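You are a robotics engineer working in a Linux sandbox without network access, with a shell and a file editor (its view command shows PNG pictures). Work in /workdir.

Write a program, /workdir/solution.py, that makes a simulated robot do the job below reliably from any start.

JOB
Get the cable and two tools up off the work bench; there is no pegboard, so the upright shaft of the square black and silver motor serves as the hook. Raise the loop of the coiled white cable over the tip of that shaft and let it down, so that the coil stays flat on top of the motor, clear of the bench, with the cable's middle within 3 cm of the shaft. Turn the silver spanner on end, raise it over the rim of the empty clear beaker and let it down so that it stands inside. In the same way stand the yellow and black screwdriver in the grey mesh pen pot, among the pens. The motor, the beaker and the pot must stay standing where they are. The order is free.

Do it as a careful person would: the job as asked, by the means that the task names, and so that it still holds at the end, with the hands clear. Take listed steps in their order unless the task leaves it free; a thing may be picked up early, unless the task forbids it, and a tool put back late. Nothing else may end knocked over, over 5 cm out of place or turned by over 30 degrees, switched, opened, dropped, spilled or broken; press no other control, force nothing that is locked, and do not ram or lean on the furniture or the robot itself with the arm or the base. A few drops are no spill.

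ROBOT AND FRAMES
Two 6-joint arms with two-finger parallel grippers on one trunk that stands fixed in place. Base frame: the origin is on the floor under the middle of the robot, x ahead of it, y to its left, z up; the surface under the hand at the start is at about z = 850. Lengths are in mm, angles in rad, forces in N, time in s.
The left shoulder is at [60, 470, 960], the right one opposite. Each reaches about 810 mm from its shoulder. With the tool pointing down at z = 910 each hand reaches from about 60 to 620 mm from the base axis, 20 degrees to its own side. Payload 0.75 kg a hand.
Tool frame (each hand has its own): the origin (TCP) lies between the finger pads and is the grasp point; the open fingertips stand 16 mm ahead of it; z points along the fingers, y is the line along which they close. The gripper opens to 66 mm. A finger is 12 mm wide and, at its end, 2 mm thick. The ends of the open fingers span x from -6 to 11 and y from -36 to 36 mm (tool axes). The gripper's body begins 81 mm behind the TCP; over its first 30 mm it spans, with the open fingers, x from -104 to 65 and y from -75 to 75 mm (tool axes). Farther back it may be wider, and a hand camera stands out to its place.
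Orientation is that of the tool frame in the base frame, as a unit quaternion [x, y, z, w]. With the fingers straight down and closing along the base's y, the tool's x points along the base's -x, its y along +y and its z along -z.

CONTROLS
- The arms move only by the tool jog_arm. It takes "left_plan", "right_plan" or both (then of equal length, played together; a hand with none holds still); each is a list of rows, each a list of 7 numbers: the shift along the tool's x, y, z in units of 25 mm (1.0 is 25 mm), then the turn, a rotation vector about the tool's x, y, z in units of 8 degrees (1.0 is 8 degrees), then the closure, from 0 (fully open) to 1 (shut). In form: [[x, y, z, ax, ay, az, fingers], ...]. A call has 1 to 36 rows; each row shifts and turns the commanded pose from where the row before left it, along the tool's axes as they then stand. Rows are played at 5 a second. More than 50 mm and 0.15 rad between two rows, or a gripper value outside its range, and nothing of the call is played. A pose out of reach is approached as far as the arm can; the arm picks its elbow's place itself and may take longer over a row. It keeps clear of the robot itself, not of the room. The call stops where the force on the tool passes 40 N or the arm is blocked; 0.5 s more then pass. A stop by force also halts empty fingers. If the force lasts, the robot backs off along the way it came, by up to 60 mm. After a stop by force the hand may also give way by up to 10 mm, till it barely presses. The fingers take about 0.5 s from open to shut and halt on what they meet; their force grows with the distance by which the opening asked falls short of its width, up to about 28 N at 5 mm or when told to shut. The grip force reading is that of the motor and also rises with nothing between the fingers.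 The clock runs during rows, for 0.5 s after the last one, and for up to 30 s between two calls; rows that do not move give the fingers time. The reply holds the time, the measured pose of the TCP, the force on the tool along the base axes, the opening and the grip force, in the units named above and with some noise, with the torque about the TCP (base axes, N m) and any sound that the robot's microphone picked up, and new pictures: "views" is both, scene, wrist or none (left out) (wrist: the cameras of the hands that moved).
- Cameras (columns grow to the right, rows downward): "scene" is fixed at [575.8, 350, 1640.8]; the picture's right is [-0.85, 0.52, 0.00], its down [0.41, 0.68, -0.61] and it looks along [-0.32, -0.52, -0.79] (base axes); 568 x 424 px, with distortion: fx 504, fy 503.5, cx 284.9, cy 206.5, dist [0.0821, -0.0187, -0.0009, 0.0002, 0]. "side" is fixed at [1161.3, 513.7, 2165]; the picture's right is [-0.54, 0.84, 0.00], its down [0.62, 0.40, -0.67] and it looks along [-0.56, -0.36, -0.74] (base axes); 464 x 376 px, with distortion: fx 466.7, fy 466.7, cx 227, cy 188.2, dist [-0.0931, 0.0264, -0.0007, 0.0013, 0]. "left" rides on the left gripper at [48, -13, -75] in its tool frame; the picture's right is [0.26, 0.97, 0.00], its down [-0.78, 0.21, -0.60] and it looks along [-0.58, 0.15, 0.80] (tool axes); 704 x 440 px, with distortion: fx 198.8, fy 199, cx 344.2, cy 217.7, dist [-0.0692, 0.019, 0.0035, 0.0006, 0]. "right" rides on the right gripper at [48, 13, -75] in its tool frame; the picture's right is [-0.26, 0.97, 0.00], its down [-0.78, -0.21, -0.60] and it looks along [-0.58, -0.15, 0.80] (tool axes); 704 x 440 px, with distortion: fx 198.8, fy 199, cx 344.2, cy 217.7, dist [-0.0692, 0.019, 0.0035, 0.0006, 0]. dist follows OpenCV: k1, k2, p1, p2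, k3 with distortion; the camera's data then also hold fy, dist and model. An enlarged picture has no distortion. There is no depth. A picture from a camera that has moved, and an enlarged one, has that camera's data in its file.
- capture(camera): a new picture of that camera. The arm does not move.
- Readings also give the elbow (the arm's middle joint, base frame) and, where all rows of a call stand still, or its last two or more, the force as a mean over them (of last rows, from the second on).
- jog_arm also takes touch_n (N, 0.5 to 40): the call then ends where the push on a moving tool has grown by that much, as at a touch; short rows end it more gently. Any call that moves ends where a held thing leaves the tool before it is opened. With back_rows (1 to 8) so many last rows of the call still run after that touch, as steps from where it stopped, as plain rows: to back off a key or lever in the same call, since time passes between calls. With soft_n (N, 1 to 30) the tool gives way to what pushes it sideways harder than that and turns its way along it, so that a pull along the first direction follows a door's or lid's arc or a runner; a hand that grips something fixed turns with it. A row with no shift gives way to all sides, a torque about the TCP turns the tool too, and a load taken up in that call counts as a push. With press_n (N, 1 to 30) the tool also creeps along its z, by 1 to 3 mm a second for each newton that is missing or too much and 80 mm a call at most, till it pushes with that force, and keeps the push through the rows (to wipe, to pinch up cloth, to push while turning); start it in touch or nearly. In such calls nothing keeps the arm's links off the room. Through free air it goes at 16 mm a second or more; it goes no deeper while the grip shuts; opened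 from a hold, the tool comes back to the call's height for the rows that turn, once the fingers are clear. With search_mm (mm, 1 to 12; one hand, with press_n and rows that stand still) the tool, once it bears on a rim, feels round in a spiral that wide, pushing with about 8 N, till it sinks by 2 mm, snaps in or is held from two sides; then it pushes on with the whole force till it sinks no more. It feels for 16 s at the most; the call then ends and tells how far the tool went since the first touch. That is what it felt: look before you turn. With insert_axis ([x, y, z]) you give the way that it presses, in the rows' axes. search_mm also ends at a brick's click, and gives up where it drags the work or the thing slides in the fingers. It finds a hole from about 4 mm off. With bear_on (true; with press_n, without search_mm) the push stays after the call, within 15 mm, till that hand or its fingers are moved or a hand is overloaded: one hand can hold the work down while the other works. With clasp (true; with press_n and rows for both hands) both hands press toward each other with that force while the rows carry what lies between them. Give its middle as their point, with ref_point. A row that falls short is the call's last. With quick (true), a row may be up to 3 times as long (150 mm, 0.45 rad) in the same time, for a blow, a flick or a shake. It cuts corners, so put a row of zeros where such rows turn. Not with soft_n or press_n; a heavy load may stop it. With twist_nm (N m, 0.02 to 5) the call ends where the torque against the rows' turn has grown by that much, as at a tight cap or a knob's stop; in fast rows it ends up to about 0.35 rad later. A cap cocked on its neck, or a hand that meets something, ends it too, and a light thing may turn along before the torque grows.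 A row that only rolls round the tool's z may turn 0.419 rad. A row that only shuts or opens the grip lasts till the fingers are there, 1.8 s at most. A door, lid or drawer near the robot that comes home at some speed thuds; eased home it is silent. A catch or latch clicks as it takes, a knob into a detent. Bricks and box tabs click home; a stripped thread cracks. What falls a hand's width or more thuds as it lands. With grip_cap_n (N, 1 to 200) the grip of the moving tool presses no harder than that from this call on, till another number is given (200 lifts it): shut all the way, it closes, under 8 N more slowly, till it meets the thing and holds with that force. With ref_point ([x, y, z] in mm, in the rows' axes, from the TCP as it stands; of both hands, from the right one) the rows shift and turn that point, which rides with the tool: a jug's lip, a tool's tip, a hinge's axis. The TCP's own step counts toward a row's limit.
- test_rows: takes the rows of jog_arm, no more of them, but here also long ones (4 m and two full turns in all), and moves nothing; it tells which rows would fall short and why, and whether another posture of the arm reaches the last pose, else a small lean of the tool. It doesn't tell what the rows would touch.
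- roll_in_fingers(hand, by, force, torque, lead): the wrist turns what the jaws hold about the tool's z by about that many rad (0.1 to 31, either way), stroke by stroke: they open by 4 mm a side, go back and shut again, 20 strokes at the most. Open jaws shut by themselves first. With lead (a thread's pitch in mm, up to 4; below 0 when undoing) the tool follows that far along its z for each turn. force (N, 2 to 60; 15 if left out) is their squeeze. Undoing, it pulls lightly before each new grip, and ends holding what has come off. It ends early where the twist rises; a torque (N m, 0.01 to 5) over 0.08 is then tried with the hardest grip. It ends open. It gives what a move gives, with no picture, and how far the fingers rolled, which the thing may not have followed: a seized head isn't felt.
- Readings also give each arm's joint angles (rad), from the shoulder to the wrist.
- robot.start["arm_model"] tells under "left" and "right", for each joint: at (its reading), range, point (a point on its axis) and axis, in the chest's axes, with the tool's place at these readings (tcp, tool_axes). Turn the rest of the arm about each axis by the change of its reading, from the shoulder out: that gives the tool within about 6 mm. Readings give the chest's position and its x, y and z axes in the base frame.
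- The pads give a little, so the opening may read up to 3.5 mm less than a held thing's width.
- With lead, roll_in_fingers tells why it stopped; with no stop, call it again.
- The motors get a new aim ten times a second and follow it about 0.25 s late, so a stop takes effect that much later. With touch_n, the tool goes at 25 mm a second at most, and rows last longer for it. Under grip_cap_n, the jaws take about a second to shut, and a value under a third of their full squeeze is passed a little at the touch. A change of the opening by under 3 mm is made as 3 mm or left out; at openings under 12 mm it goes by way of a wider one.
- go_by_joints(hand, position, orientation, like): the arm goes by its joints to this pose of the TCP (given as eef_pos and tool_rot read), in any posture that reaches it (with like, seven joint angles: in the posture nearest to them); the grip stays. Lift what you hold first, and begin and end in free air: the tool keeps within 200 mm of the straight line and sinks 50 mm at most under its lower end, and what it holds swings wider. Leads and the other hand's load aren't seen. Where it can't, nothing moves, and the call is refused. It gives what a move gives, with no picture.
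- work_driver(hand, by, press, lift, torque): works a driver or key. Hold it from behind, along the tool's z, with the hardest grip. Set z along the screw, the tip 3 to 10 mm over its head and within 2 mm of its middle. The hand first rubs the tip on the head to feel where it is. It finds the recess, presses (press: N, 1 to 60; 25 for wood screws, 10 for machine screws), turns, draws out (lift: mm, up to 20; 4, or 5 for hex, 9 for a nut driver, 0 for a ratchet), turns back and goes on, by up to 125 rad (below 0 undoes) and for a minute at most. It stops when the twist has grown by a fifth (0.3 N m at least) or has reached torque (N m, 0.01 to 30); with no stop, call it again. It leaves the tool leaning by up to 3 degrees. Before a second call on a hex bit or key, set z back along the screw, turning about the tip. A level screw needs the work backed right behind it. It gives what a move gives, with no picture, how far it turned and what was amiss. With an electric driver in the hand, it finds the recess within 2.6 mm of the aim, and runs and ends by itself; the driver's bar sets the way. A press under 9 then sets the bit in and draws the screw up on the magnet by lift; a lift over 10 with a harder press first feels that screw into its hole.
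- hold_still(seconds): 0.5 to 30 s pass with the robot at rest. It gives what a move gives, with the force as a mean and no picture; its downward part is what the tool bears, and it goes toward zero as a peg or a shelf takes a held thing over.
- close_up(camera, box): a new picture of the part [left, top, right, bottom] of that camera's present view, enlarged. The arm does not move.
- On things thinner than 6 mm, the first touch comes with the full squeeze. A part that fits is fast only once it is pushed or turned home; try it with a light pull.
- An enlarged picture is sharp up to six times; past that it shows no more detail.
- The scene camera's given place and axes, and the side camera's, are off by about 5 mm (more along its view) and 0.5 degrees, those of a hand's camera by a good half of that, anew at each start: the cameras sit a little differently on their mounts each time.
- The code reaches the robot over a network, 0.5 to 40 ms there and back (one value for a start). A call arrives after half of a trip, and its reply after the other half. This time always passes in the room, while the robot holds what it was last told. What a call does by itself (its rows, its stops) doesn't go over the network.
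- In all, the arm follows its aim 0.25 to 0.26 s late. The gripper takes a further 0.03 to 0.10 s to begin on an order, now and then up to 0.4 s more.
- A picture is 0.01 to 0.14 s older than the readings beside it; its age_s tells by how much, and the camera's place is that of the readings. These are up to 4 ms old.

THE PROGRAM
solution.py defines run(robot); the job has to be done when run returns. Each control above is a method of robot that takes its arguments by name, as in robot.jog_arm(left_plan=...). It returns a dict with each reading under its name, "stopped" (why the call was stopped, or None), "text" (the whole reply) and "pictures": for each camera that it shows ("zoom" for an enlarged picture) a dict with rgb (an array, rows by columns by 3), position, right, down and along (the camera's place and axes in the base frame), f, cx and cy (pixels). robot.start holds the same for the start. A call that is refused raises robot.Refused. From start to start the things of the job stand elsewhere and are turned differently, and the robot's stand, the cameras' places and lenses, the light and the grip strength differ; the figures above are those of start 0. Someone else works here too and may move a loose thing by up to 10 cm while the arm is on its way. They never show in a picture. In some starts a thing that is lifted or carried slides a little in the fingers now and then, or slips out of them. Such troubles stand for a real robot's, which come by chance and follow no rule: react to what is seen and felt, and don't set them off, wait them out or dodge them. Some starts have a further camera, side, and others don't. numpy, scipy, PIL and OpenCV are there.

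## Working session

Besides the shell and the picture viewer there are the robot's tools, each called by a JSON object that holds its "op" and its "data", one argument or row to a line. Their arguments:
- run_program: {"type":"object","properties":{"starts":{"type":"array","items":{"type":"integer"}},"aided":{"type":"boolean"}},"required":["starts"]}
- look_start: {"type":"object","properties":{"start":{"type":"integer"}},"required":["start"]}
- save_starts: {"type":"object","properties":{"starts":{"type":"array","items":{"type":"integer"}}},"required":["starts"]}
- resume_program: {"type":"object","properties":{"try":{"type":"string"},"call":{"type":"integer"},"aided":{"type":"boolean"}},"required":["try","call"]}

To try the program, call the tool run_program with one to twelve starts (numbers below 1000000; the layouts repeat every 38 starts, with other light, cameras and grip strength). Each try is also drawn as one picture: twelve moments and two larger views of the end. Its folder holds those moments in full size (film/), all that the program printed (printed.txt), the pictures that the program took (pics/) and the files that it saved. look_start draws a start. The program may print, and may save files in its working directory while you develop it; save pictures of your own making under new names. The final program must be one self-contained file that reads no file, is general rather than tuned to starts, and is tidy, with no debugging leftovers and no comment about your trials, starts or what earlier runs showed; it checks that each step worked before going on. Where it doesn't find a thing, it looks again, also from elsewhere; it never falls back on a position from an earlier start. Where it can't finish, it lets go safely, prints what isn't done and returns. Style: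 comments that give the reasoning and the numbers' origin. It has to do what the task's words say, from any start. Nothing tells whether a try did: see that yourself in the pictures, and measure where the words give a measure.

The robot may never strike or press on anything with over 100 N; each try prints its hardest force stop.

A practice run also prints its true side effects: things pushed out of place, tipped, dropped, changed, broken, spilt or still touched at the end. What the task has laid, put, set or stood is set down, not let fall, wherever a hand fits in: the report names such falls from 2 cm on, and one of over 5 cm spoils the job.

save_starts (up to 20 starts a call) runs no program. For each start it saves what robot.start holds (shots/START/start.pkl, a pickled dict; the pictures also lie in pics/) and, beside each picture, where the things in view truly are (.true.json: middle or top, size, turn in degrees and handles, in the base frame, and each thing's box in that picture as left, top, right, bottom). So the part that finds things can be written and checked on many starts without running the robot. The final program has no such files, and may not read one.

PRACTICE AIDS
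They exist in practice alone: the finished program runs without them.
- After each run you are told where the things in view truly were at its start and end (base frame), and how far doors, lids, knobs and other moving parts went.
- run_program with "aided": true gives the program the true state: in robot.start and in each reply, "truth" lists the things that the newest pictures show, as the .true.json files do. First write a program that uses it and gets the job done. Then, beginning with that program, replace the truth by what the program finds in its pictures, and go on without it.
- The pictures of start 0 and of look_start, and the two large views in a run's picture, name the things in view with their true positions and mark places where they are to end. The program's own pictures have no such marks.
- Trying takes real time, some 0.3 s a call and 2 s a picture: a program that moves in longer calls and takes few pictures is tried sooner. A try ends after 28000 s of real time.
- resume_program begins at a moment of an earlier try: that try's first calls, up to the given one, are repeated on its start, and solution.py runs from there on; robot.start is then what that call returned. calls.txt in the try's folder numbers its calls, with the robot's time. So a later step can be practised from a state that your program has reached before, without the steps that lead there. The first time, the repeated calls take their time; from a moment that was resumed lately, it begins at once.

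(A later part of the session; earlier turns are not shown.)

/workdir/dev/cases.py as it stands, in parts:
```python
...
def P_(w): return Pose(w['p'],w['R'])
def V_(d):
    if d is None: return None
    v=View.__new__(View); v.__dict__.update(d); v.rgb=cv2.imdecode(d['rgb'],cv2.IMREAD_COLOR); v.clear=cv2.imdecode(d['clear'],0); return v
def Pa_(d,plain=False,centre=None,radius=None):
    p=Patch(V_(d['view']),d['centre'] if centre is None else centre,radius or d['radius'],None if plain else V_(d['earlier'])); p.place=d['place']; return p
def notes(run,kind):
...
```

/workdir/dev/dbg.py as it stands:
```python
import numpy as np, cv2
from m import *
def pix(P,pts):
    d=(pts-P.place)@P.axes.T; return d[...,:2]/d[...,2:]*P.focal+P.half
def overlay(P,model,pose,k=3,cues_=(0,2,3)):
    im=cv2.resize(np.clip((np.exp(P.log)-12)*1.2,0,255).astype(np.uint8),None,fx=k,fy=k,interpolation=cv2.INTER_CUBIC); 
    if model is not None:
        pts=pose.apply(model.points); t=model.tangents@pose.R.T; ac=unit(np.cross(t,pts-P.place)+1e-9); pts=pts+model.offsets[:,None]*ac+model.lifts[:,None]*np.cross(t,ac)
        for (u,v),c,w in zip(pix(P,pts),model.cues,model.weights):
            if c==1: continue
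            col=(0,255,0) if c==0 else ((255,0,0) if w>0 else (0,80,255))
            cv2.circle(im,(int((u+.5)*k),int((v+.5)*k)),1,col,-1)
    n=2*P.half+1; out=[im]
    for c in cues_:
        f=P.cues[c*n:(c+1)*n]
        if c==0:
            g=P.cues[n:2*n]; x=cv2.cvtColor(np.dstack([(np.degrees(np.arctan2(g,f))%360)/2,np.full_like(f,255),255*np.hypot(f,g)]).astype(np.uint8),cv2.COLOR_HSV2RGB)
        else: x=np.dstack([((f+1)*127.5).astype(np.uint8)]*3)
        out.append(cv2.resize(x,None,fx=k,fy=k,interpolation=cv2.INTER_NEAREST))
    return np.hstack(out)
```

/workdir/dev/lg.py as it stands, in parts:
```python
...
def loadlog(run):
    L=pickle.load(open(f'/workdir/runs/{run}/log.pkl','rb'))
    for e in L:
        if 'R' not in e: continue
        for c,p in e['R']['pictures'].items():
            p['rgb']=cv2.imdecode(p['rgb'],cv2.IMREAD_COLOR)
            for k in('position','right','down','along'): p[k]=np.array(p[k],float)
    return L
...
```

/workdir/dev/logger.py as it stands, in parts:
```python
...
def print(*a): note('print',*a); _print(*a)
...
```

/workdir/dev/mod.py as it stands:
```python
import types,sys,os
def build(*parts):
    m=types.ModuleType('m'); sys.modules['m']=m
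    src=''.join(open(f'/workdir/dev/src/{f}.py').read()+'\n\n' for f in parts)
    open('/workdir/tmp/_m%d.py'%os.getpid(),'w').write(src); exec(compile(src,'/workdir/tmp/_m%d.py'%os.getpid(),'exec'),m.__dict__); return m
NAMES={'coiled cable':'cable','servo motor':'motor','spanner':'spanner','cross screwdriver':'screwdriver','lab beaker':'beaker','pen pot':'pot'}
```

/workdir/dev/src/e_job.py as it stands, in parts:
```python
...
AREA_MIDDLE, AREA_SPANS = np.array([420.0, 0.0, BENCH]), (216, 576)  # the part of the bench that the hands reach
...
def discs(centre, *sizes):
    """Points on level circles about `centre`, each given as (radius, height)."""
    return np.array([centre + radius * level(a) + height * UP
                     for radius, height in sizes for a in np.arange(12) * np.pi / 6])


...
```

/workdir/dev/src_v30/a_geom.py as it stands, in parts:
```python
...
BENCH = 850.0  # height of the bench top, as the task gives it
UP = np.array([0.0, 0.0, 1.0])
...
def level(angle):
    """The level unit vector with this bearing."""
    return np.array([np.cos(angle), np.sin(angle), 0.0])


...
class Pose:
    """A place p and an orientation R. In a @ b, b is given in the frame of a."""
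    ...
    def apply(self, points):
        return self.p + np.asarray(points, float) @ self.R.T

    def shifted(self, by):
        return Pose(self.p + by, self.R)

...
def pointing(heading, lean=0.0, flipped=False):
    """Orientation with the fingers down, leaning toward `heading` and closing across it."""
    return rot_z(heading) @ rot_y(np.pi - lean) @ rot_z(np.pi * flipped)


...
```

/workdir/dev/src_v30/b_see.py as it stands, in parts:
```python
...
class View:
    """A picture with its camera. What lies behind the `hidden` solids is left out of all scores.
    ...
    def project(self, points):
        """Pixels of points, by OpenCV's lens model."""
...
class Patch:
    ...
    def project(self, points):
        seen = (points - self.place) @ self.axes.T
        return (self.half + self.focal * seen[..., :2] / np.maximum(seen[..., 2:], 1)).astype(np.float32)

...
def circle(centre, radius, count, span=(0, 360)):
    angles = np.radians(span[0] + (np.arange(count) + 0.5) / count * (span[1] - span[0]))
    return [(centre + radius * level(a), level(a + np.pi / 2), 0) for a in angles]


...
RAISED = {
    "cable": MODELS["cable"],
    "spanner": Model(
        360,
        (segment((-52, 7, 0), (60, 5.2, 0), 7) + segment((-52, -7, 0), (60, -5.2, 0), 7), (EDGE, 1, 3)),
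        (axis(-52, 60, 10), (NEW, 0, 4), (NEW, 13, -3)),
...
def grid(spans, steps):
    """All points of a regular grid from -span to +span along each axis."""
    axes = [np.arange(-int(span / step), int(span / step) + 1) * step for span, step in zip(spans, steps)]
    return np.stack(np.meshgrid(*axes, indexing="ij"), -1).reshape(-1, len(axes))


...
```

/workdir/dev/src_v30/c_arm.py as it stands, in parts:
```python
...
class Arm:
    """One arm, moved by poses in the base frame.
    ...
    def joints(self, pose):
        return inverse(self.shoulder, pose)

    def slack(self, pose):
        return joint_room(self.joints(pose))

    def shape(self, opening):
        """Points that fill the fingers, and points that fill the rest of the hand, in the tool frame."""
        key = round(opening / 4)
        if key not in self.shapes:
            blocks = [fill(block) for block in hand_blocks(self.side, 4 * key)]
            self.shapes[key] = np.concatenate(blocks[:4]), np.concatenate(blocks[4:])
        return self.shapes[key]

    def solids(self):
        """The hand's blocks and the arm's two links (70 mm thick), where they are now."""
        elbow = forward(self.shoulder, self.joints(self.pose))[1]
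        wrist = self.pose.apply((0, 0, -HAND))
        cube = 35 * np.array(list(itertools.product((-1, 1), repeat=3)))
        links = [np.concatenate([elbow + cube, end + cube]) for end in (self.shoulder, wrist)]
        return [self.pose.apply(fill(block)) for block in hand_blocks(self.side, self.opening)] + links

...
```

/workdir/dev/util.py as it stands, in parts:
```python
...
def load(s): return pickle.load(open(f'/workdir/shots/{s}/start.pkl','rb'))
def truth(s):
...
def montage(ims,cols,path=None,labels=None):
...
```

```bash
cd /workdir/dev; cat > sv2.py <<'E'
from cases import *
# usage: sv2.py run kind name [max]  -> montage of raw patches with seen (green) and true (red) positions
run,kind,name=sys.argv[1:4]; sel=eval(sys.argv[4]) if len(sys.argv)>4 else range(12)
ims=[];lab=[]
C=[c for c in notes(run,kind) if c['w'][1]==name]
for i in sel:
    if i>=len(C): break
    c=C[i]; w=c['w']
    for d in (w[8] if kind=='sight' else w[5]):
        P=Pa_(d); v=V_(d['view'])
        steps=np.arange(-P.half,P.half+1)/P.focal; rays=P.axes[2]+steps[None,:,None]*P.axes[0]+steps[:,None,None]*P.axes[1]
        px=v.project(v.place+rays).astype(np.float32); im=cv2.remap(v.rgb,px,None,cv2.INTER_AREA); im=np.clip(im*1.3,0,255).astype(np.uint8)
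        im[P.clear==0]=im[P.clear==0]//2+np.array([0,0,50],np.uint8)
        im=cv2.resize(im,None,fx=2,fy=2,interpolation=cv2.INTER_CUBIC)
        if kind=='sight':
            pose=P_(w[6]); 
            for u,vv in P.project(pose.apply(RAISED[name].outline))*2: cv2.circle(im,(int(u+1),int(vv+1)),1,(0,255,0),-1)
        else:
            pose=P_(w[7]).shifted(w[3])
        u,vv=(P.project(pose.p)*2).astype(int); h=190; n=im.shape[0]; u=np.clip(u,h,n-h); vv=np.clip(vv,h,n-h)
        ims.append(im[vv-h:vv+h,u-h:u+h]); lab.append('%d s%.2f'%(c['n'],w[2]))
montage(ims,4,'../tmp/a.png',lab)
E
python sv2.py 031_start218 sight cable 'range(12)'
```

```text
(no output)
```

View /workdir/tmp/a.png

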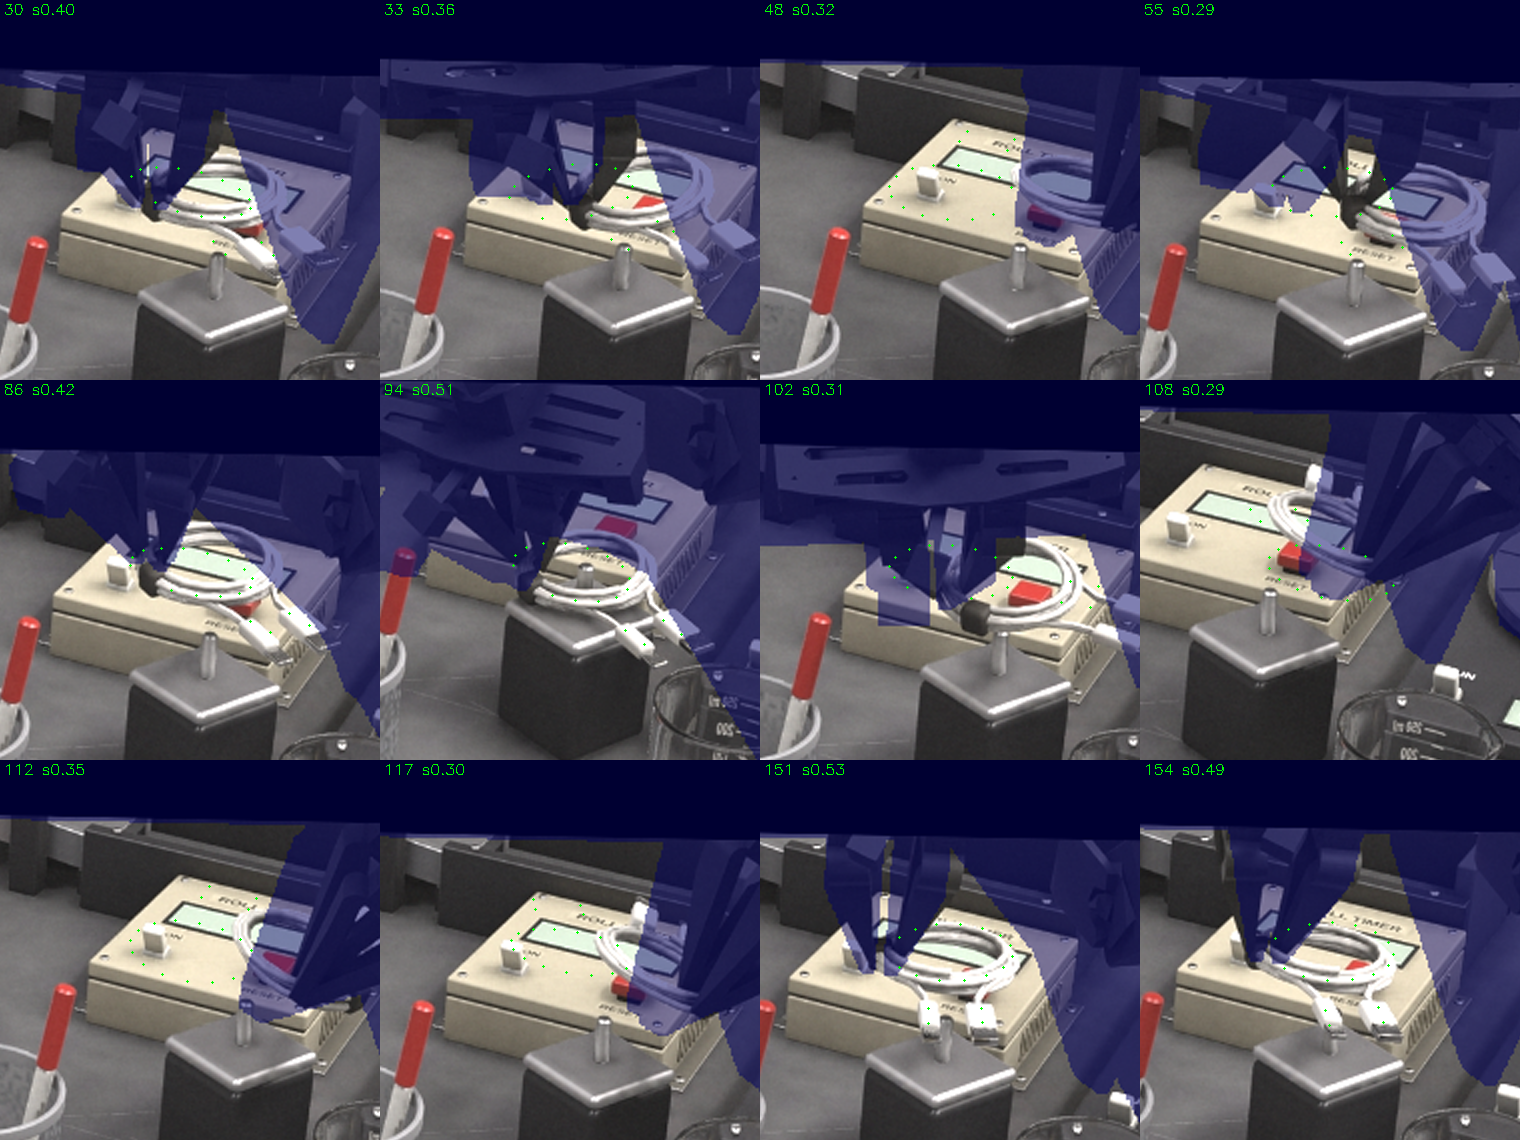

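```bash
cd /workdir/dev; for s in 218 225 271 272; do echo == $s; python lg.py 031_start$s 0 2000 q 2>/dev/null | grep -v "lookout\|hover\|down \|cable" | cut -c1-200 | head -24; done
```

```text
== 218
     # shut spanner 13.50 <260 -273 867 az-95 el18>  TRUE [ 248 -312  854] 87
     # print Setback: the spanner could not be brought into place. 
     # shut spanner 13.70 <262 -257 866 az-93 el29>  TRUE [ 249 -303  854] 88
     # print Setback: the right arm was stopped in row 11 (right hand): the held thing left the tool; the commanded pose is now the measured one. 
     # in place spanner 0.24  TRUE [ 471 -452  854] -81
     # print Setback: no hand can take it from where it lies. 
     # shut screwdriver 31.00 <252 197 866 az-17 el10>  TRUE [325 176 865] -13
     # hand screwdriver 0.49 [-10 -10   0] 1 [P] False <305 -23 1179 az13 el-62>  TRUE [ 328  -23 1101] 1
     # sight screwdriver 0.73 0.88 1 <320 -41 1112 az-18 el-69> <312 -32 1110 az-5 el-71> <359 -60 850 az70 el0> [P] False <295 -33 1179 az13 el-62>  TRUE [ 328  -23 1101] 1
     # hand screwdriver 0.52 [-8 -6  0] 1 [P] False <309 -28 1174 az5 el-63>  TRUE [ 342  -23 1097] -12
     # sight screwdriver 0.64 0.88 1 <318 -37 1106 az-17 el-70> <319 -34 1110 az-26 el-72> <359 -60 850 az70 el0> [P] False <301 -34 1174 az5 el-63>  TRUE [ 342  -23 1097] -12
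     # lowered screwdriver 55.01 <335 -45 1013 az7 el-59> <326 -42 1068 az4 el-58>  TRUE [372 -30 994] -7
     # hand screwdriver 0.48 [-4 -2  0] 1 [P] False <305 -30 1174 az7 el-58>  TRUE [ 352  -15 1099] -2
     # sight screwdriver 0.68 0.88 1 <323 -30 1112 az-17 el-69> <325 -30 1113 az-7 el-65> <359 -60 850 az70 el0> [P] False <301 -32 1174 az7 el-58>  TRUE [ 352  -15 1099] -2
     # lowered screwdriver 11.68 <337 -42 1013 az2 el-63> <337 -47 1024 az0 el-63>  TRUE [381 -36 950] -15
     # sight screwdriver 0.53 0.88 1 <383 -34 950 az-20 el-69> <388 -35 961 az-20 el-63> <359 -60 850 az70 el0> [P] True <364 -32 1013 az0 el-63>  TRUE [381 -36 950] -15
     # hand screwdriver 0.54 [ 0 -2  0] 1 [P] False <307 -30 1172 az2 el-63>  TRUE [ 330  -31 1108] -9
     # sight screwdriver 0.66 0.88 1 <326 -33 1110 az-17 el-69> <329 -32 1110 az-19 el-70> <359 -60 850 az70 el0> [P] False <307 -32 1172 az2 el-63>  TRUE [ 330  -31 1108] -9
     # lowered screwdriver -1.22 <333 -43 1012 az2 el-62> <333 -47 1011 az0 el-62>  TRUE [356 -47 950] -10
     # sight screwdriver 0.46 0.88 1 <354 -50 950 az-20 el-69> <349 -46 948 az-16 el-74> <359 -60 850 az70 el0> [P] True <331 -49 1012 az0 el-62>  TRUE [356 -47 950] -10
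     # in place screwdriver 0.79  TRUE [342 -60 944] 0
     # print Setback: the right arm was stopped in row 5 (right hand): the force on the tool passed its limit at 40 N (the readings are from after the stop); the commanded pose is now the measured one
     # in place screwdriver 0.76  TRUE [348 -60 944] -6
     # in place screwdriver 0.76  TRUE [348 -60 944] -6
== 225
     # print Setback: the right arm was stopped in row 7 (right hand): the held thing left the tool; the commanded pose is now the measured one. 
     # print Setback: no hand can take it from where it lies. 
     # shut spanner 11.90 <310 -306 866 az86 el0>  TRUE [ 310 -264  854] 90
     # print Setback: the spanner could not be brought into place. 
     # shut spanner 11.80 <314 -303 867 az88 el9>  TRUE [ 313 -257  854] 91
     # print Setback: the right arm was stopped in row 18 (right hand): the held thing left the tool; the commanded pose is now the measured one. 
     # in place spanner 0.66  TRUE [ 406 -178  929] -70
     # shut screwdriver 31.60 <283 160 866 az30 el19>  TRUE [354 205 865] 23
     # hand screwdriver 0.59 [20 -4  0] 1 [P] False <312 -9 1180 az120 el-55>  TRUE [ 322    9 1121] 59
     # sight screwdriver 0.67 0.88 1 <337 11 1113 az75 el-70> <335 15 1119 az56 el-65> <345 50 850 az44 el0> [P] False <332 -13 1180 az120 el-55>  TRUE [ 322    9 1121] 59
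     # hand screwdriver 0.60 [ -6 -16   0] 1 [P] False <323 -10 1166 az133 el-51>  TRUE [ 304   12 1105] 78
     # sight screwdriver 0.63 0.88 1 <311 1 1105 az76 el-68> <309 8 1104 az76 el-68> <345 50 850 az44 el0> [P] False <317 -26 1166 az133 el-51>  TRUE [ 304   12 1105] 78
     # lowered screwdriver 1.60 <337 13 1014 az136 el-52> <338 16 1016 az135 el-55>  TRUE [323  44 951] 72
     # sight screwdriver 0.28 0.82 1 <334 50 949 az69 el-70> <336 52 951 az66 el-69> <345 50 850 az44 el0> [P] True <341 19 1014 az135 el-55>  TRUE [323  44 951] 72
     # in place screwdriver 0.83  TRUE [339  35 943] 80
     # in place spanner 0.67  TRUE [ 406 -178  929] -70
     # print Setback: no hand can take it from where it lies. 
     # in place screwdriver 0.84  TRUE [339  35 943] 80
     # in place spanner 0.78  TRUE [ 406 -178  929] -70
     # print Setback: no hand can take it from where it lies. 
     # in place screwdriver 0.82  TRUE [339  35 943] 80
     # in place spanner 0.77  TRUE [ 406 -178  929] -70
     # print Setback: no hand can take it from where it lies. 
     # in place screwdriver 0.83  TRUE [339  35 943] 80
== 271
     # shut spanner 14.00 <266 -195 866 az69 el21>  TRUE [ 275 -165  854] -104
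     # print Setback: the spanner could not be brought into place. 
     # print Setback: the spanner is not between the fingers. 
     # shut spanner 11.90 <293 -24 866 az-110 el9>  TRUE [276 -67 854] -103
     # print Setback: the spanner could not be brought into place. 
     # shut screwdriver 30.50 <255 300 866 az-86 el0>  TRUE [257 230 866] -91
     # hand screwdriver 0.48 [-14 -10   0] 1 [P] False <414 158 1181 az124 el-68>  TRUE [ 404  175 1113] 127
     # sight screwdriver 0.67 0.88 1 <383 165 1114 az137 el-70> <398 161 1118 az117 el-74> <354 184 850 az49 el0> [P] False <400 148 1181 az124 el-68>  TRUE [ 404  175 1113] 127
     # hand screwdriver 0.51 [ 0 -6  0] 1 [P] False <407 159 1174 az143 el-64>  TRUE [ 402  185 1107] 147
     # sight screwdriver 0.70 0.88 1 <396 167 1111 az138 el-69> <384 164 1121 az148 el-72> <354 184 850 az49 el0> [P] False <407 153 1174 az143 el-64>  TRUE [ 402  185 1107] 147
     # hand screwdriver 0.42 [ 14 -22   0] 1 [P] False <426 191 1158 az-179 el-61>  TRUE [ 413  209 1092] -174
     # sight screwdriver 0.65 0.94 1 <411 164 1107 az-171 el-69> <405 191 1098 az177 el-70> <354 184 850 az49 el0> [P] False <440 169 1158 az-179 el-61>  TRUE [ 413  209 1092] -174
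     # lowered screwdriver 7.47 <402 161 1012 az-171 el-60> <403 159 1019 az-169 el-61>  TRUE [378 193 951] -164
     # sight screwdriver 0.46 0.94 1 <380 185 950 az-168 el-70> <374 189 963 az-163 el-64> <354 184 850 az49 el0> [P] True <415 170 1012 az-169 el-61>  TRUE [378 193 951] -164
     # hand screwdriver 0.36 [-2 22  0] 1 [P] False <433 169 1175 az-171 el-61>  TRUE [ 394  193 1117] -165
     # sight screwdriver 0.93 1.00 1 <396 208 1113 az-171 el-70> <402 193 1114 az-160 el-67> <354 184 850 az49 el0> [P] False <431 191 1175 az-171 el-61>  TRUE [ 394  193 1117] -165
     # hand screwdriver 0.42 [8 4 0] 1 [P] False <422 178 1171 az175 el-64>  TRUE [ 388  185 1111] -176
     # sight screwdriver 0.77 0.88 1 <405 190 1108 az-171 el-70> <396 185 1109 az-171 el-68> <354 184 850 az49 el0> [P] False <430 182 1171 az175 el-64>  TRUE [ 388  185 1111] -176
     # hand screwdriver 0.41 [-4  2  0] 1 [P] False <432 187 1175 az178 el-65>  TRUE [ 391  191 1115] -176
     # sight screwdriver 0.86 0.94 1 <394 190 1113 az-170 el-70> <399 191 1113 az-170 el-70> <354 184 850 az49 el0> [P] False <428 189 1175 az178 el-65>  TRUE [ 391  191 1115] -176
     # lowered screwdriver 1.43 <395 176 1012 az177 el-64> <398 173 1013 az179 el-64>  TRUE [361 176 951] -178
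     # sight screwdriver 0.49 0.94 1 <371 177 950 az-170 el-69> <369 176 952 az-169 el-65> <354 184 850 az49 el0> [P] True <401 175 1012 az179 el-64>  TRUE [361 176 951] -178
     # in place screwdriver 0.93  TRUE [372 196 940] -144
     # shut spanner 11.90 <287 -18 866 az-108 el10>  TRUE [270 -62 854] -101
== 272
     # print Setback: the beaker is nowhere to be seen. 
     # shut spanner 13.20 <281 -183 866 az-93 el20>  TRUE [ 276 -224  854] 84
     # print Setback: the spanner could not be brought into place. 
     # shut spanner 13.20 <274 -174 866 az-93 el29>  TRUE [ 277 -213  854] 85
     # print Setback: the right arm was stopped in row 8 (right hand): the held thing left the tool; the commanded pose is now the measured one. 
     # in place spanner 0  TRUE [ 502 -248  897] -11
     # shut screwdriver 30.90 <321 163 867 az-71 el9>  TRUE [305 217 865] 111
     # hand screwdriver 0.43 [26 -6  0] 1 [P] False <408 37 1168 az9 el69>  TRUE [ 391   44 1113] 170
     # sight screwdriver 0.68 0.94 1 <416 33 1114 az173 el-71> <410 53 1109 az157 el-73> <346 50 850 az32 el0> [P] False <434 31 1168 az9 el69>  TRUE [ 391   44 1113] 170
     # hand screwdriver 0.47 [-16  -4   0] 1 [P] False <399 -7 1158 az-27 el69>  TRUE [ 359   19 1106] 138
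     # sight screwdriver 0.67 0.88 1 <363 24 1105 az123 el-67> <356 16 1108 az146 el-64> <346 50 850 az32 el0> [P] False <383 -11 1158 az-27 el69>  TRUE [ 359   19 1106] 138
     # hand screwdriver 0.57 [-4  8  0] 1 [P] False <399 -7 1161 az-56 el74>  TRUE [ 384   27 1108] 112
     # sight screwdriver 0.75 0.88 1 <377 32 1109 az123 el-68> <394 31 1104 az121 el-68> <346 50 850 az32 el0> [P] False <395 1 1161 az-56 el74>  TRUE [ 384   27 1108] 112
     # hand screwdriver 0.63 [-12   0   0] 1 [P] False <383 1 1165 az-52 el73>  TRUE [ 372   25 1112] 112
     # sight screwdriver 0.67 0.88 1 <372 28 1106 az121 el-69> <357 17 1121 az126 el-70> <346 50 850 az32 el0> [P] False <371 1 1165 az-52 el73>  TRUE [ 372   25 1112] 112
     # hand screwdriver 0.59 [10  0  0] 1 [P] False <397 10 1154 az-59 el71>  TRUE [ 398   38 1101] 111
     # sight screwdriver 0.68 0.94 1 <392 27 1109 az122 el-68> <394 34 1106 az112 el-66> <346 50 850 az32 el0> [P] False <407 10 1154 az-59 el71>  TRUE [ 398   38 1101] 111
     # lowered screwdriver 8.48 <378 31 999 az-45 el72> <378 32 1007 az-42 el74>  TRUE [366  55 952] 122
     # sight screwdriver 0.41 0.94 1 <376 59 950 az124 el-69> <375 61 952 az134 el-65> <346 50 850 az32 el0> [P] True <392 40 999 az-42 el74>  TRUE [366  55 952] 122
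     # hand screwdriver 0.51 [-2  4  0] 1 [P] False <307 7 1161 az-133 el68>  TRUE [ 296   25 1112] 67
     # sight screwdriver 0.69 0.88 1 <308 25 1108 az62 el-69> <320 39 1098 az61 el-71> <346 50 850 az32 el0> [P] False <305 11 1161 az-133 el68>  TRUE [ 296   25 1112] 67
     # hand screwdriver 0.47 [0 4 0] 1 [P] False <359 106 1178 az75 el73>  TRUE [ 329   84 1126] -128
     # sight screwdriver 0.81 1.00 1 <348 99 1109 az-120 el-70> <347 97 1118 az-122 el-74> <346 50 850 az32 el0> [P] False <359 110 1178 az75 el73>  TRUE [ 329   84 1126] -128
     # hand screwdriver 0.51 [ -6 -10   0] 1 [P] False <362 113 1164 az76 el70>  TRUE [ 331   81 1114] -122
```

```bash
cd /workdir/dev; cat park.py; python - <<'E'
from util import *
import numpy as np
np.set_printoptions(precision=0,suppress=True)
for s in list(range(0,38)):
    S=load(s); print(s,np.array(S['pictures']['scene']['position']),np.array(S['pictures']['side']['position']),end=' | ' if s%2==0 else '\n')
E
```

```text
from cases import *
from util import load,truth
import types
starts=sorted(int(x) for x in os.listdir('/workdir/shots'))
TN={'cable':'coiled cable','motor':'servo motor','spanner':'spanner','beaker':'lab beaker','screwdriver':'cross screwdriver','pot':'pen pot'}
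D={s:(load(s),truth(s)) for s in starts}
def ev(park,verbose=False):
    out={'scene':[],'side':[]}
    for s,(S,T) in D.items():
        arms=[Arm(types.SimpleNamespace(start=S),k) for k in('left','right')]
        for a in arms:
            sg=1 if a.side=='left' else -1; a.pose=park(sg); assert a.slack(a.pose)>.1,a.joints(a.pose)
        for cam in out:
            V=View(S['pictures'][cam],[x for a in arms for x in a.solids()])
            for n,k in TN.items():
                if k not in T: continue
                c=np.array(T[k]['centre'],float); c[2]=BENCH
                pts=discs(c,(35,0),(35,90),(45,180),(20,240)) if n in('beaker','pot') else discs(c,(35,0),(35,70),(35,120)) if n=='motor' else discs(c,(30,0),(70,0))
                px=V.project(pts).astype(np.float32); sh=float(cv2.remap(V.clear,px[None],None,cv2.INTER_NEAREST,borderValue=1).mean())
                out[cam].append((round(sh,2),s,n))
    for cam,v in out.items():
        print(cam,'<.9:',sum(x[0]<.9 for x in v),'<.6:',sum(x[0]<.6 for x in v),'of',len(v),sorted(v)[:8] if verbose else '',end=' | ')
    print()
if __name__=='__main__':
    for cam in('scene','side'):
        P=np.array([S['pictures'][cam]['position'] for S,T in D.values()]); print(cam,P.min(0),P.max(0)); print(sorted(map(tuple,(P/10).round().astype(int).tolist())))
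    ev(lambda sg:Pose(np.array([190.,300*sg,BENCH+280]),pointing(-.9*sg)),True)
0 [ 576.  350. 1641.] [1161.  514. 2165.] | 1 [ 795. -368. 1667.] [1008.  157. 1952.]
2 [ 690. -357. 1668.] [ 723.  381. 1668.] | 3 [1128. -410. 1797.] [ 609.  663. 1579.]
4 [ 917.  368. 1428.] [  174. -1123.  1593.] | 5 [ 786. -244. 1582.] [ 704.  446. 1583.]
6 [ 815. -342. 1541.] [ 724.  822. 1753.] | 7 [ 728.   50. 1722.] [ 693. -668. 1436.]
8 [ 536. -529. 1574.] [ 797.  314. 1596.] | 9 [ 483.  504. 1627.] [1038. -348. 1903.]
10 [ 709.  245. 1731.] [ 584.  990. 1684.] | 11 [ 969.  452. 1458.] [ 849. -353. 1567.]
12 [ 816. -396. 1537.] [-169. -372. 1696.] | 13 [ 715. -279. 1664.] [ 572.  457. 1664.]
14 [ 607. -415. 1627.] [1236.  634. 2165.] | 15 [1028. -473. 1898.] [ 892.   97. 1634.]
16 [ 810.  462. 1589.] [ 904. -633. 1820.] | 17 [ 864.  687. 1932.] [ 639. -632. 1561.]
18 [ 756.  -70. 1701.] [-208. -579. 1985.] | 19 [ 772.  229. 1658.] [1075. -306. 1870.]
20 [1061. -161. 1803.] [ 688.  688. 1803.] | 21 [1003.  208. 2008.] [ 960. -391. 1568.]
22 [ 926. -292. 2009.] [ 789.  443. 1629.] | 23 [ 914.  357. 1549.] [-439. -747. 1749.]
24 [ 702.  320. 1637.] [ 724. -337. 1637.] | 25 [ 930. -173. 1564.] [ 958.  983. 2040.]
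26 [ 686.  450. 1464.] [ 705. -760. 1847.] | 27 [ 756.  381. 1617.] [ 754. -471. 1617.]
28 [ 890.  140. 1486.] [ 634. -478. 1627.] | 29 [ 861.  319. 1638.] [ 624. -548. 1638.]
30 [ 754.  299. 1565.] [  866. -1201.  2063.] | 31 [ 950.  326. 1555.] [ 289.  666. 1554.]
32 [ 956. -420. 1860.] [-160. -384. 1635.] | 33 [ 797.  336. 1533.] [-285. -464. 1533.]
34 [ 937.   62. 1598.] [ 578. -511. 1754.] | 35 [ 724. -234. 1666.] [ 777.  436. 1946.]
36 [ 774.  376. 1553.] [1458.  272. 2014.] | 37 [ 687.  460. 1555.] [ 714. -436. 1660.]
```

```bash
cd /workdir/dev; cat > bd.py <<'E'
from cases import *
ims=[];lab=[]
for a in sys.argv[1:]:
    r,ns=a.split(':'); ns=list(map(int,ns.split(',')))
    for e in loadlog(r):
        if e.get('n') in ns and 'R' in e:
            for k,p in e['R']['pictures'].items():
                im=np.clip(p['rgb']*1.3,0,255).astype(np.uint8); s=380/max(im.shape[:2]); im=cv2.resize(im,None,fx=s,fy=s,interpolation=cv2.INTER_AREA)
                o=np.zeros((380,380,3),np.uint8); o[:im.shape[0],:im.shape[1]]=im; ims.append(o); lab.append('%s %d'%(r[-3:],e['n']))
montage(ims,4,'../tmp/a.png',lab)
E
for s in 218 225 271 272; do echo == $s; python - <<E
from lg import *
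L=pickle.load(open('/workdir/runs/031_start$s/log.pkl','rb'))
print(L[0]['R']['pictures']['scene']['position'],L[0]['R']['pictures']['side']['position'])
k=[i for i,e in enumerate(L) if e['name']=='note' and e['words'][:2]==['shut','spanner']][0]
print([(e['n'],e['name'][:5]) for e in L[:k] if e['name'] in('close_up',)][-1:],[(e['n'],e['name'][:5]) for e in L[k:] if e['name'] in('close_up',)][:4])
E
done
```

```text
== 218
[-352.5 -413.1 1407.1] [ 899.9  237.4 1406.9]
[(197, 'close')] [(223, 'close'), (226, 'close'), (228, 'close'), (231, 'close')]
== 225
[-222.5 -526.5 1414.8] [ 689.5 -472.8 1565.2]
[(113, 'close')] [(131, 'close'), (134, 'close'), (137, 'close'), (140, 'close')]
== 271
[-272.3 -409.8 1523.1] [ 901.6    2.9 1523. ]
[(46, 'close')] [(70, 'close'), (72, 'close'), (74, 'close'), (76, 'close')]
== 272
[-330.  -385.5 1524. ] [ 745.7 -328.  1617.7]
[(70, 'close')] [(90, 'close'), (92, 'close'), (94, 'close'), (97, 'close')]
```

```bash
cd /workdir/dev; python bd.py 031_start218:197,223,226,228 031_start225:113,131,134,137 031_start271:46,70,72,74 031_start272:70,90,92,94; python - <<'E'
from util import *
import numpy as np,os
np.set_printoptions(precision=0,suppress=True)
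st=sorted(int(x) for x in os.listdir('/workdir/shots'))
P=np.array([[load(s)['pictures'][c]['position'] for c in('scene','side')] for s in st])
print(len(st),(P[:,0,0]<100).sum(),(P[:,1,0]<100).sum(),((P[:,0,0]<100)&(P[:,1,0]<100)).sum())
for s,p in zip(st,P):
    if p[:,0].min()<100: print(s,p[0],p[1])
E
```

```text
127 4 10 0
12 [ 816. -396. 1537.] [-169. -372. 1696.]
18 [ 756.  -70. 1701.] [-208. -579. 1985.]
23 [ 914.  357. 1549.] [-439. -747. 1749.]
32 [ 956. -420. 1860.] [-160. -384. 1635.]
33 [ 797.  336. 1533.] [-285. -464. 1533.]
210 [ 754.  -77. 1623.] [-260. -409. 1495.]
218 [-352. -413. 1407.] [ 900.  237. 1407.]
225 [-222. -526. 1415.] [ 690. -473. 1565.]
243 [ 651.  388. 1673.] [-164. -332. 1674.]
254 [ 663.  265. 1636.] [ -73. -427. 1636.]
260 [ 773.   21. 1634.] [ -77. -465. 1635.]
271 [-272. -410. 1523.] [ 902.    3. 1523.]
272 [-330. -386. 1524.] [ 746. -328. 1618.]
5004 [ 698.  212. 1642.] [-240. -471. 1459.]
```

View /workdir/tmp/a.png

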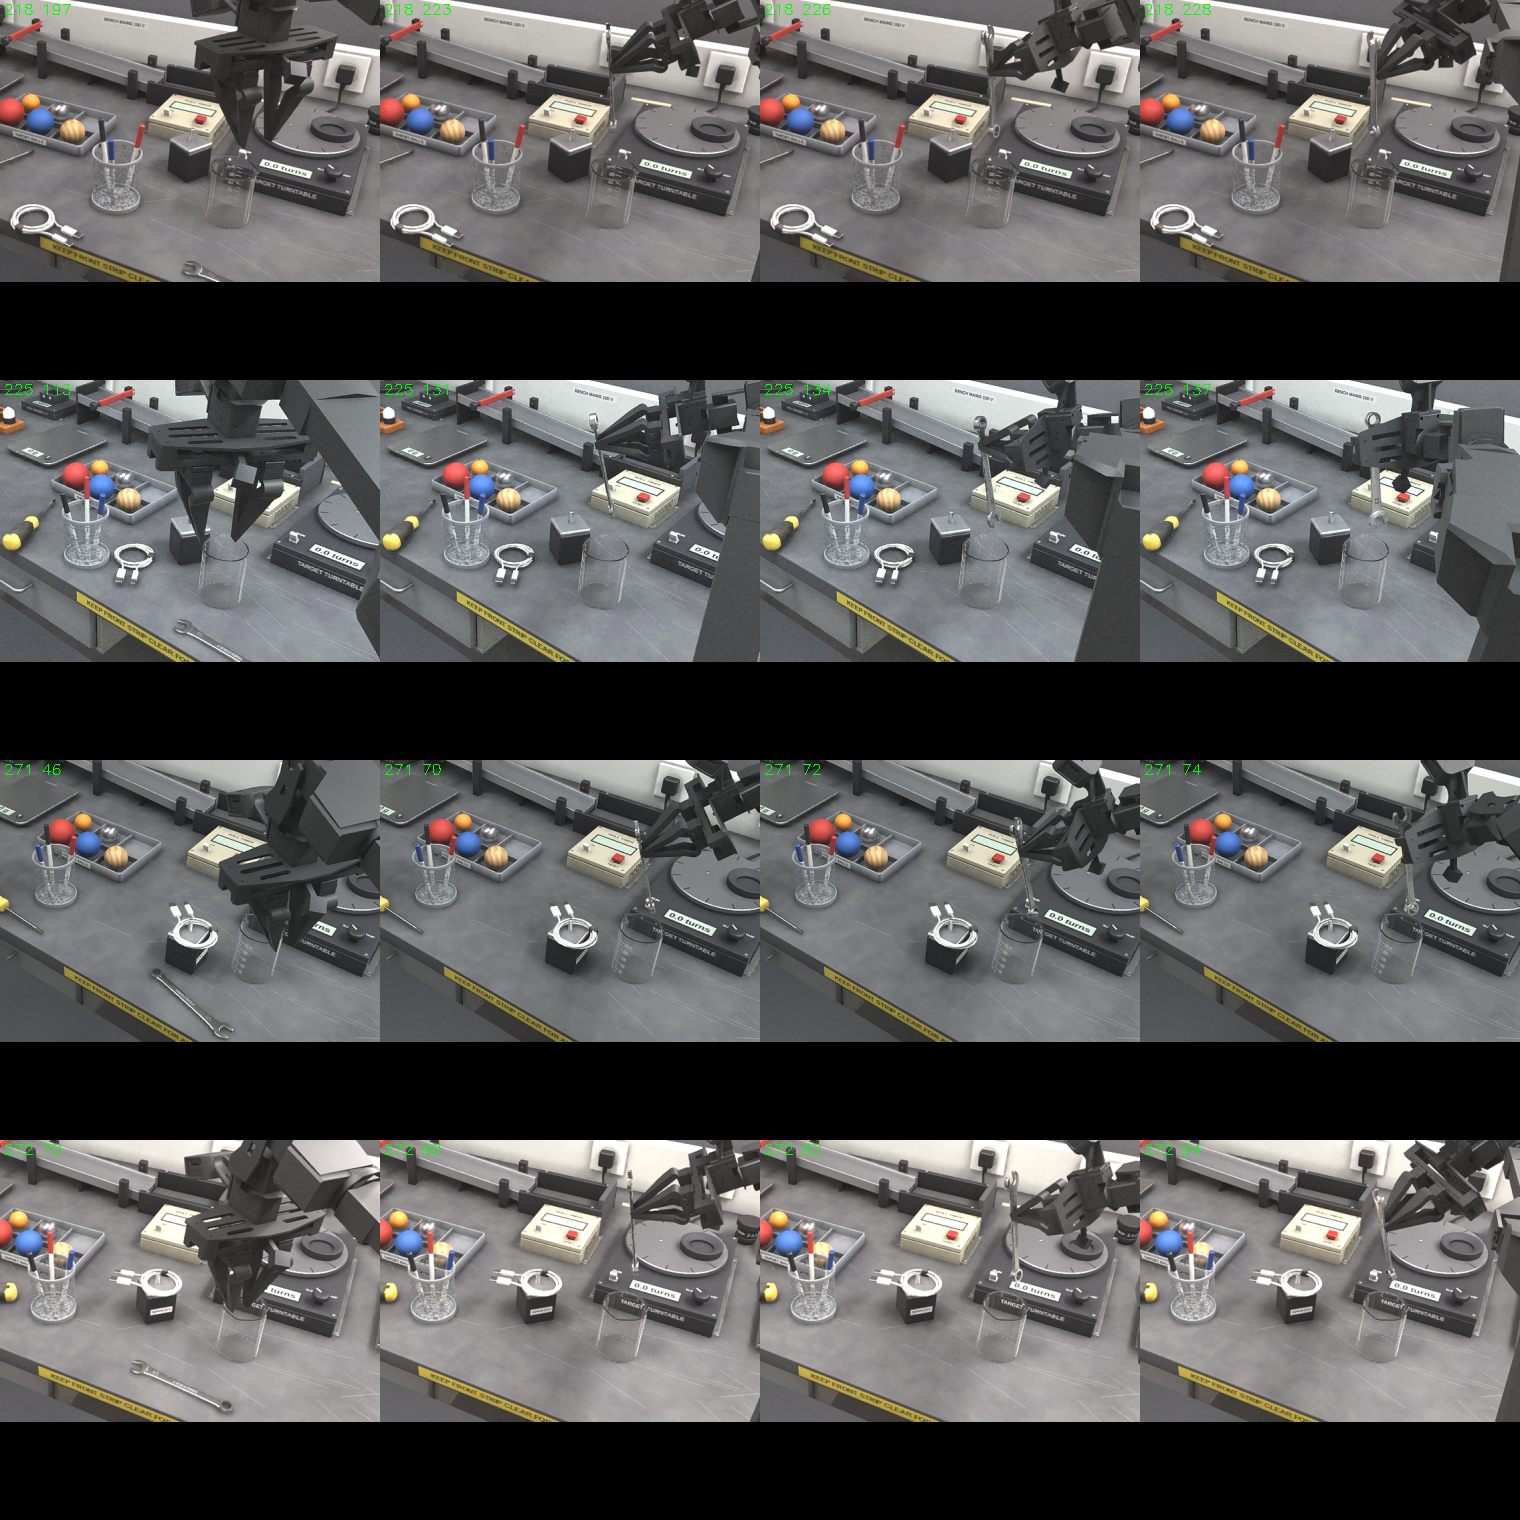

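```bash
cd /workdir/dev; cat > park2.py <<'E'
from cases import *
from util import load,truth
import types
starts=sorted(int(x) for x in os.listdir('/workdir/shots'))
TN={'cable':'coiled cable','motor':'servo motor','spanner':'spanner','beaker':'lab beaker','screwdriver':'cross screwdriver','pot':'pen pot'}
D={s:(load(s),truth(s)) for s in starts}
def parked(arm,h,r=214,z=280):
    sg=np.sign(arm.shoulder[1]); return Pose((arm.shoulder+r*level(h*sg))*(1,1,0)+(BENCH+z)*UP,pointing(h*sg))
def clear(V,pts):
    px=V.project(pts).astype(np.float32); return float(cv2.remap(V.clear,px[None],None,cv2.INTER_NEAREST,borderValue=1).mean())
AREA=AREA_MIDDLE+(0,0,120)+grid((150,360,120),(50,60,60))
def choose(arm,S,H,bias):
    sc=[]
    for h,b in zip(H,bias):
        arm.pose=parked(arm,h); sc.append(sum(clear(View(S['pictures'][c],arm.solids()),AREA) for c in('scene','side'))-b)
    return H[int(np.argmax(sc))]
def ev(H,bias):
    out={'scene':[],'side':[]}; ch=[]
    for s,(S,T) in D.items():
        arms=[Arm(types.SimpleNamespace(start=S),k) for k in('left','right')]
        for a in arms:
            h=choose(a,S,H,bias) if len(H)>1 else H[0]; a.pose=parked(a,h); assert a.slack(a.pose)>.1,a.joints(a.pose); ch.append((a.side[0],h))
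        for cam in out:
            V=View(S['pictures'][cam],[x for a in arms for x in a.solids()])
            for n,k in TN.items():
                if k not in T: continue
                c=np.array(T[k]['centre'],float); c[2]=BENCH
                pts=discs(c,(35,0),(35,90),(45,180),(40,260),(60,320)) if n in('beaker','pot') else discs(c,(35,0),(35,70),(55,120)) if n=='motor' else discs(c,(30,0),(70,0))
                out[cam].append((round(clear(V,pts),2),s,n))
    import collections
    print(H,dict(collections.Counter(ch)))
    for cam,v in out.items(): print('  ',cam,'<.9:',sum(x[0]<.9 for x in v),'<.6:',sum(x[0]<.6 for x in v),'of',len(v),sorted(v)[:8])
for H in([-.9],[0],[.5],[-1.5]): ev(H,[0])
ev([-.9,0],[0,.02]); ev([-.9,0,.5],[0,.02,.04]);ev([-.9,.5],[0,.04])
E
python park2.py
```

```text
[-0.9] {('l', -0.9): 127, ('r', -0.9): 127}
   scene <.9: 7 <.6: 4 of 758 [(0.35, 271, 'beaker'), (0.38, 272, 'beaker'), (0.47, 225, 'beaker'), (0.48, 218, 'beaker'), (0.81, 225, 'motor'), (0.85, 231, 'pot'), (0.86, 218, 'motor'), (0.92, 28, 'beaker')]
   side <.9: 31 <.6: 23 of 758 [(0.0, 18, 'motor'), (0.0, 6005, 'screwdriver'), (0.05, 254, 'beaker'), (0.06, 260, 'motor'), (0.07, 32, 'beaker'), (0.07, 243, 'beaker'), (0.08, 18, 'spanner'), (0.12, 254, 'spanner')]
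[0] {('l', 0): 127, ('r', 0): 127}
   scene <.9: 4 <.6: 2 of 758 [(0.04, 228, 'screwdriver'), (0.33, 225, 'spanner'), (0.75, 225, 'beaker'), (0.83, 231, 'pot'), (0.92, 28, 'beaker'), (0.92, 212, 'pot'), (0.92, 238, 'pot'), (0.93, 251, 'beaker')]
   side <.9: 25 <.6: 16 of 758 [(0.0, 23, 'spanner'), (0.0, 263, 'beaker'), (0.0, 263, 'motor'), (0.0, 263, 'screwdriver'), (0.0, 80007, 'cable'), (0.0, 80007, 'screwdriver'), (0.05, 263, 'pot'), (0.08, 80007, 'motor')]
[0.5] {('l', 0.5): 127, ('r', 0.5): 127}
   scene <.9: 5 <.6: 3 of 758 [(0.0, 225, 'spanner'), (0.14, 225, 'motor'), (0.38, 225, 'beaker'), (0.83, 231, 'pot'), (0.88, 228, 'spanner'), (0.92, 28, 'beaker'), (0.92, 212, 'pot'), (0.92, 238, 'pot')]
   side <.9: 25 <.6: 17 of 758 [(0.0, 23, 'spanner'), (0.0, 263, 'beaker'), (0.0, 263, 'cable'), (0.0, 263, 'motor'), (0.0, 263, 'screwdriver'), (0.0, 80007, 'cable'), (0.0, 80007, 'spanner'), (0.04, 4, 'cable')]
[-1.5] {('l', -1.5): 127, ('r', -1.5): 127}
   scene <.9: 14 <.6: 10 of 758 [(0.0, 271, 'motor'), (0.06, 272, 'motor'), (0.1, 225, 'pot'), (0.17, 271, 'beaker'), (0.37, 272, 'beaker'), (0.39, 218, 'motor'), (0.43, 218, 'pot'), (0.45, 225, 'beaker')]
   side <.9: 44 <.6: 31 of 758 [(0.0, 12, 'motor'), (0.0, 12, 'spanner'), (0.0, 32, 'motor'), (0.0, 32, 'spanner'), (0.0, 33, 'motor'), (0.0, 210, 'motor'), (0.0, 243, 'cable'), (0.0, 243, 'spanner')]
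[-0.9, 0] {('l', -0.9): 126, ('r', -0.9): 114, ('r', 0): 13, ('l', 0): 1}
   scene <.9: 3 <.6: 1 of 758 [(0.47, 225, 'beaker'), (0.81, 225, 'motor'), (0.85, 231, 'pot'), (0.92, 28, 'beaker'), (0.92, 212, 'pot'), (0.92, 238, 'pot'), (0.93, 251, 'beaker'), (0.95, 138, 'beaker')]
   side <.9: 7 <.6: 4 of 758 [(0.0, 23, 'spanner'), (0.22, 23, 'beaker'), (0.29, 263, 'screwdriver'), (0.57, 263, 'pot'), (0.7, 18, 'beaker'), (0.88, 218, 'beaker'), (0.88, 256, 'beaker'), (0.92, 33, 'spanner')]
[-0.9, 0, 0.5] {('l', -0.9): 126, ('r', -0.9): 114, ('r', 0): 12, ('r', 0.5): 1, ('l', 0.5): 1}
   scene <.9: 3 <.6: 1 of 758 [(0.47, 225, 'beaker'), (0.81, 225, 'motor'), (0.85, 231, 'pot'), (0.92, 28, 'beaker'), (0.92, 212, 'pot'), (0.92, 238, 'pot'), (0.93, 251, 'beaker'), (0.95, 138, 'beaker')]
   side <.9: 6 <.6: 4 of 758 [(0.0, 23, 'spanner'), (0.22, 23, 'beaker'), (0.29, 263, 'screwdriver'), (0.57, 263, 'pot'), (0.88, 218, 'beaker'), (0.88, 256, 'beaker'), (0.92, 33, 'spanner'), (0.92, 233, 'pot')]
[-0.9, 0.5] {('l', -0.9): 126, ('r', -0.9): 114, ('r', 0.5): 13, ('l', 0.5): 1}
   scene <.9: 3 <.6: 1 of 758 [(0.47, 225, 'beaker'), (0.81, 225, 'motor'), (0.85, 231, 'pot'), (0.92, 28, 'beaker'), (0.92, 212, 'pot'), (0.92, 238, 'pot'), (0.93, 251, 'beaker'), (0.95, 138, 'beaker')]
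   side <.9: 11 <.6: 6 of 758 [(0.0, 23, 'spanner'), (0.28, 23, 'beaker'), (0.29, 263, 'screwdriver'), (0.29, 5004, 'spanner'), (0.38, 33, 'spanner'), (0.57, 263, 'pot'), (0.75, 33, 'beaker'), (0.81, 23, 'motor')]
```

```bash
cd /workdir/dev; python - <<'E'
from util import *
ims=[];lab=[]
for s in (14,36,30,25,4,17):
    im=load(s)['pictures']['side']['rgb']; ims.append(cv2.resize(np.clip(im*1.3,0,255).astype(np.uint8),(520,420))); lab.append(str(s))
montage(ims,3,'../tmp/a.png',lab)
E
```

```text
(no output)
```

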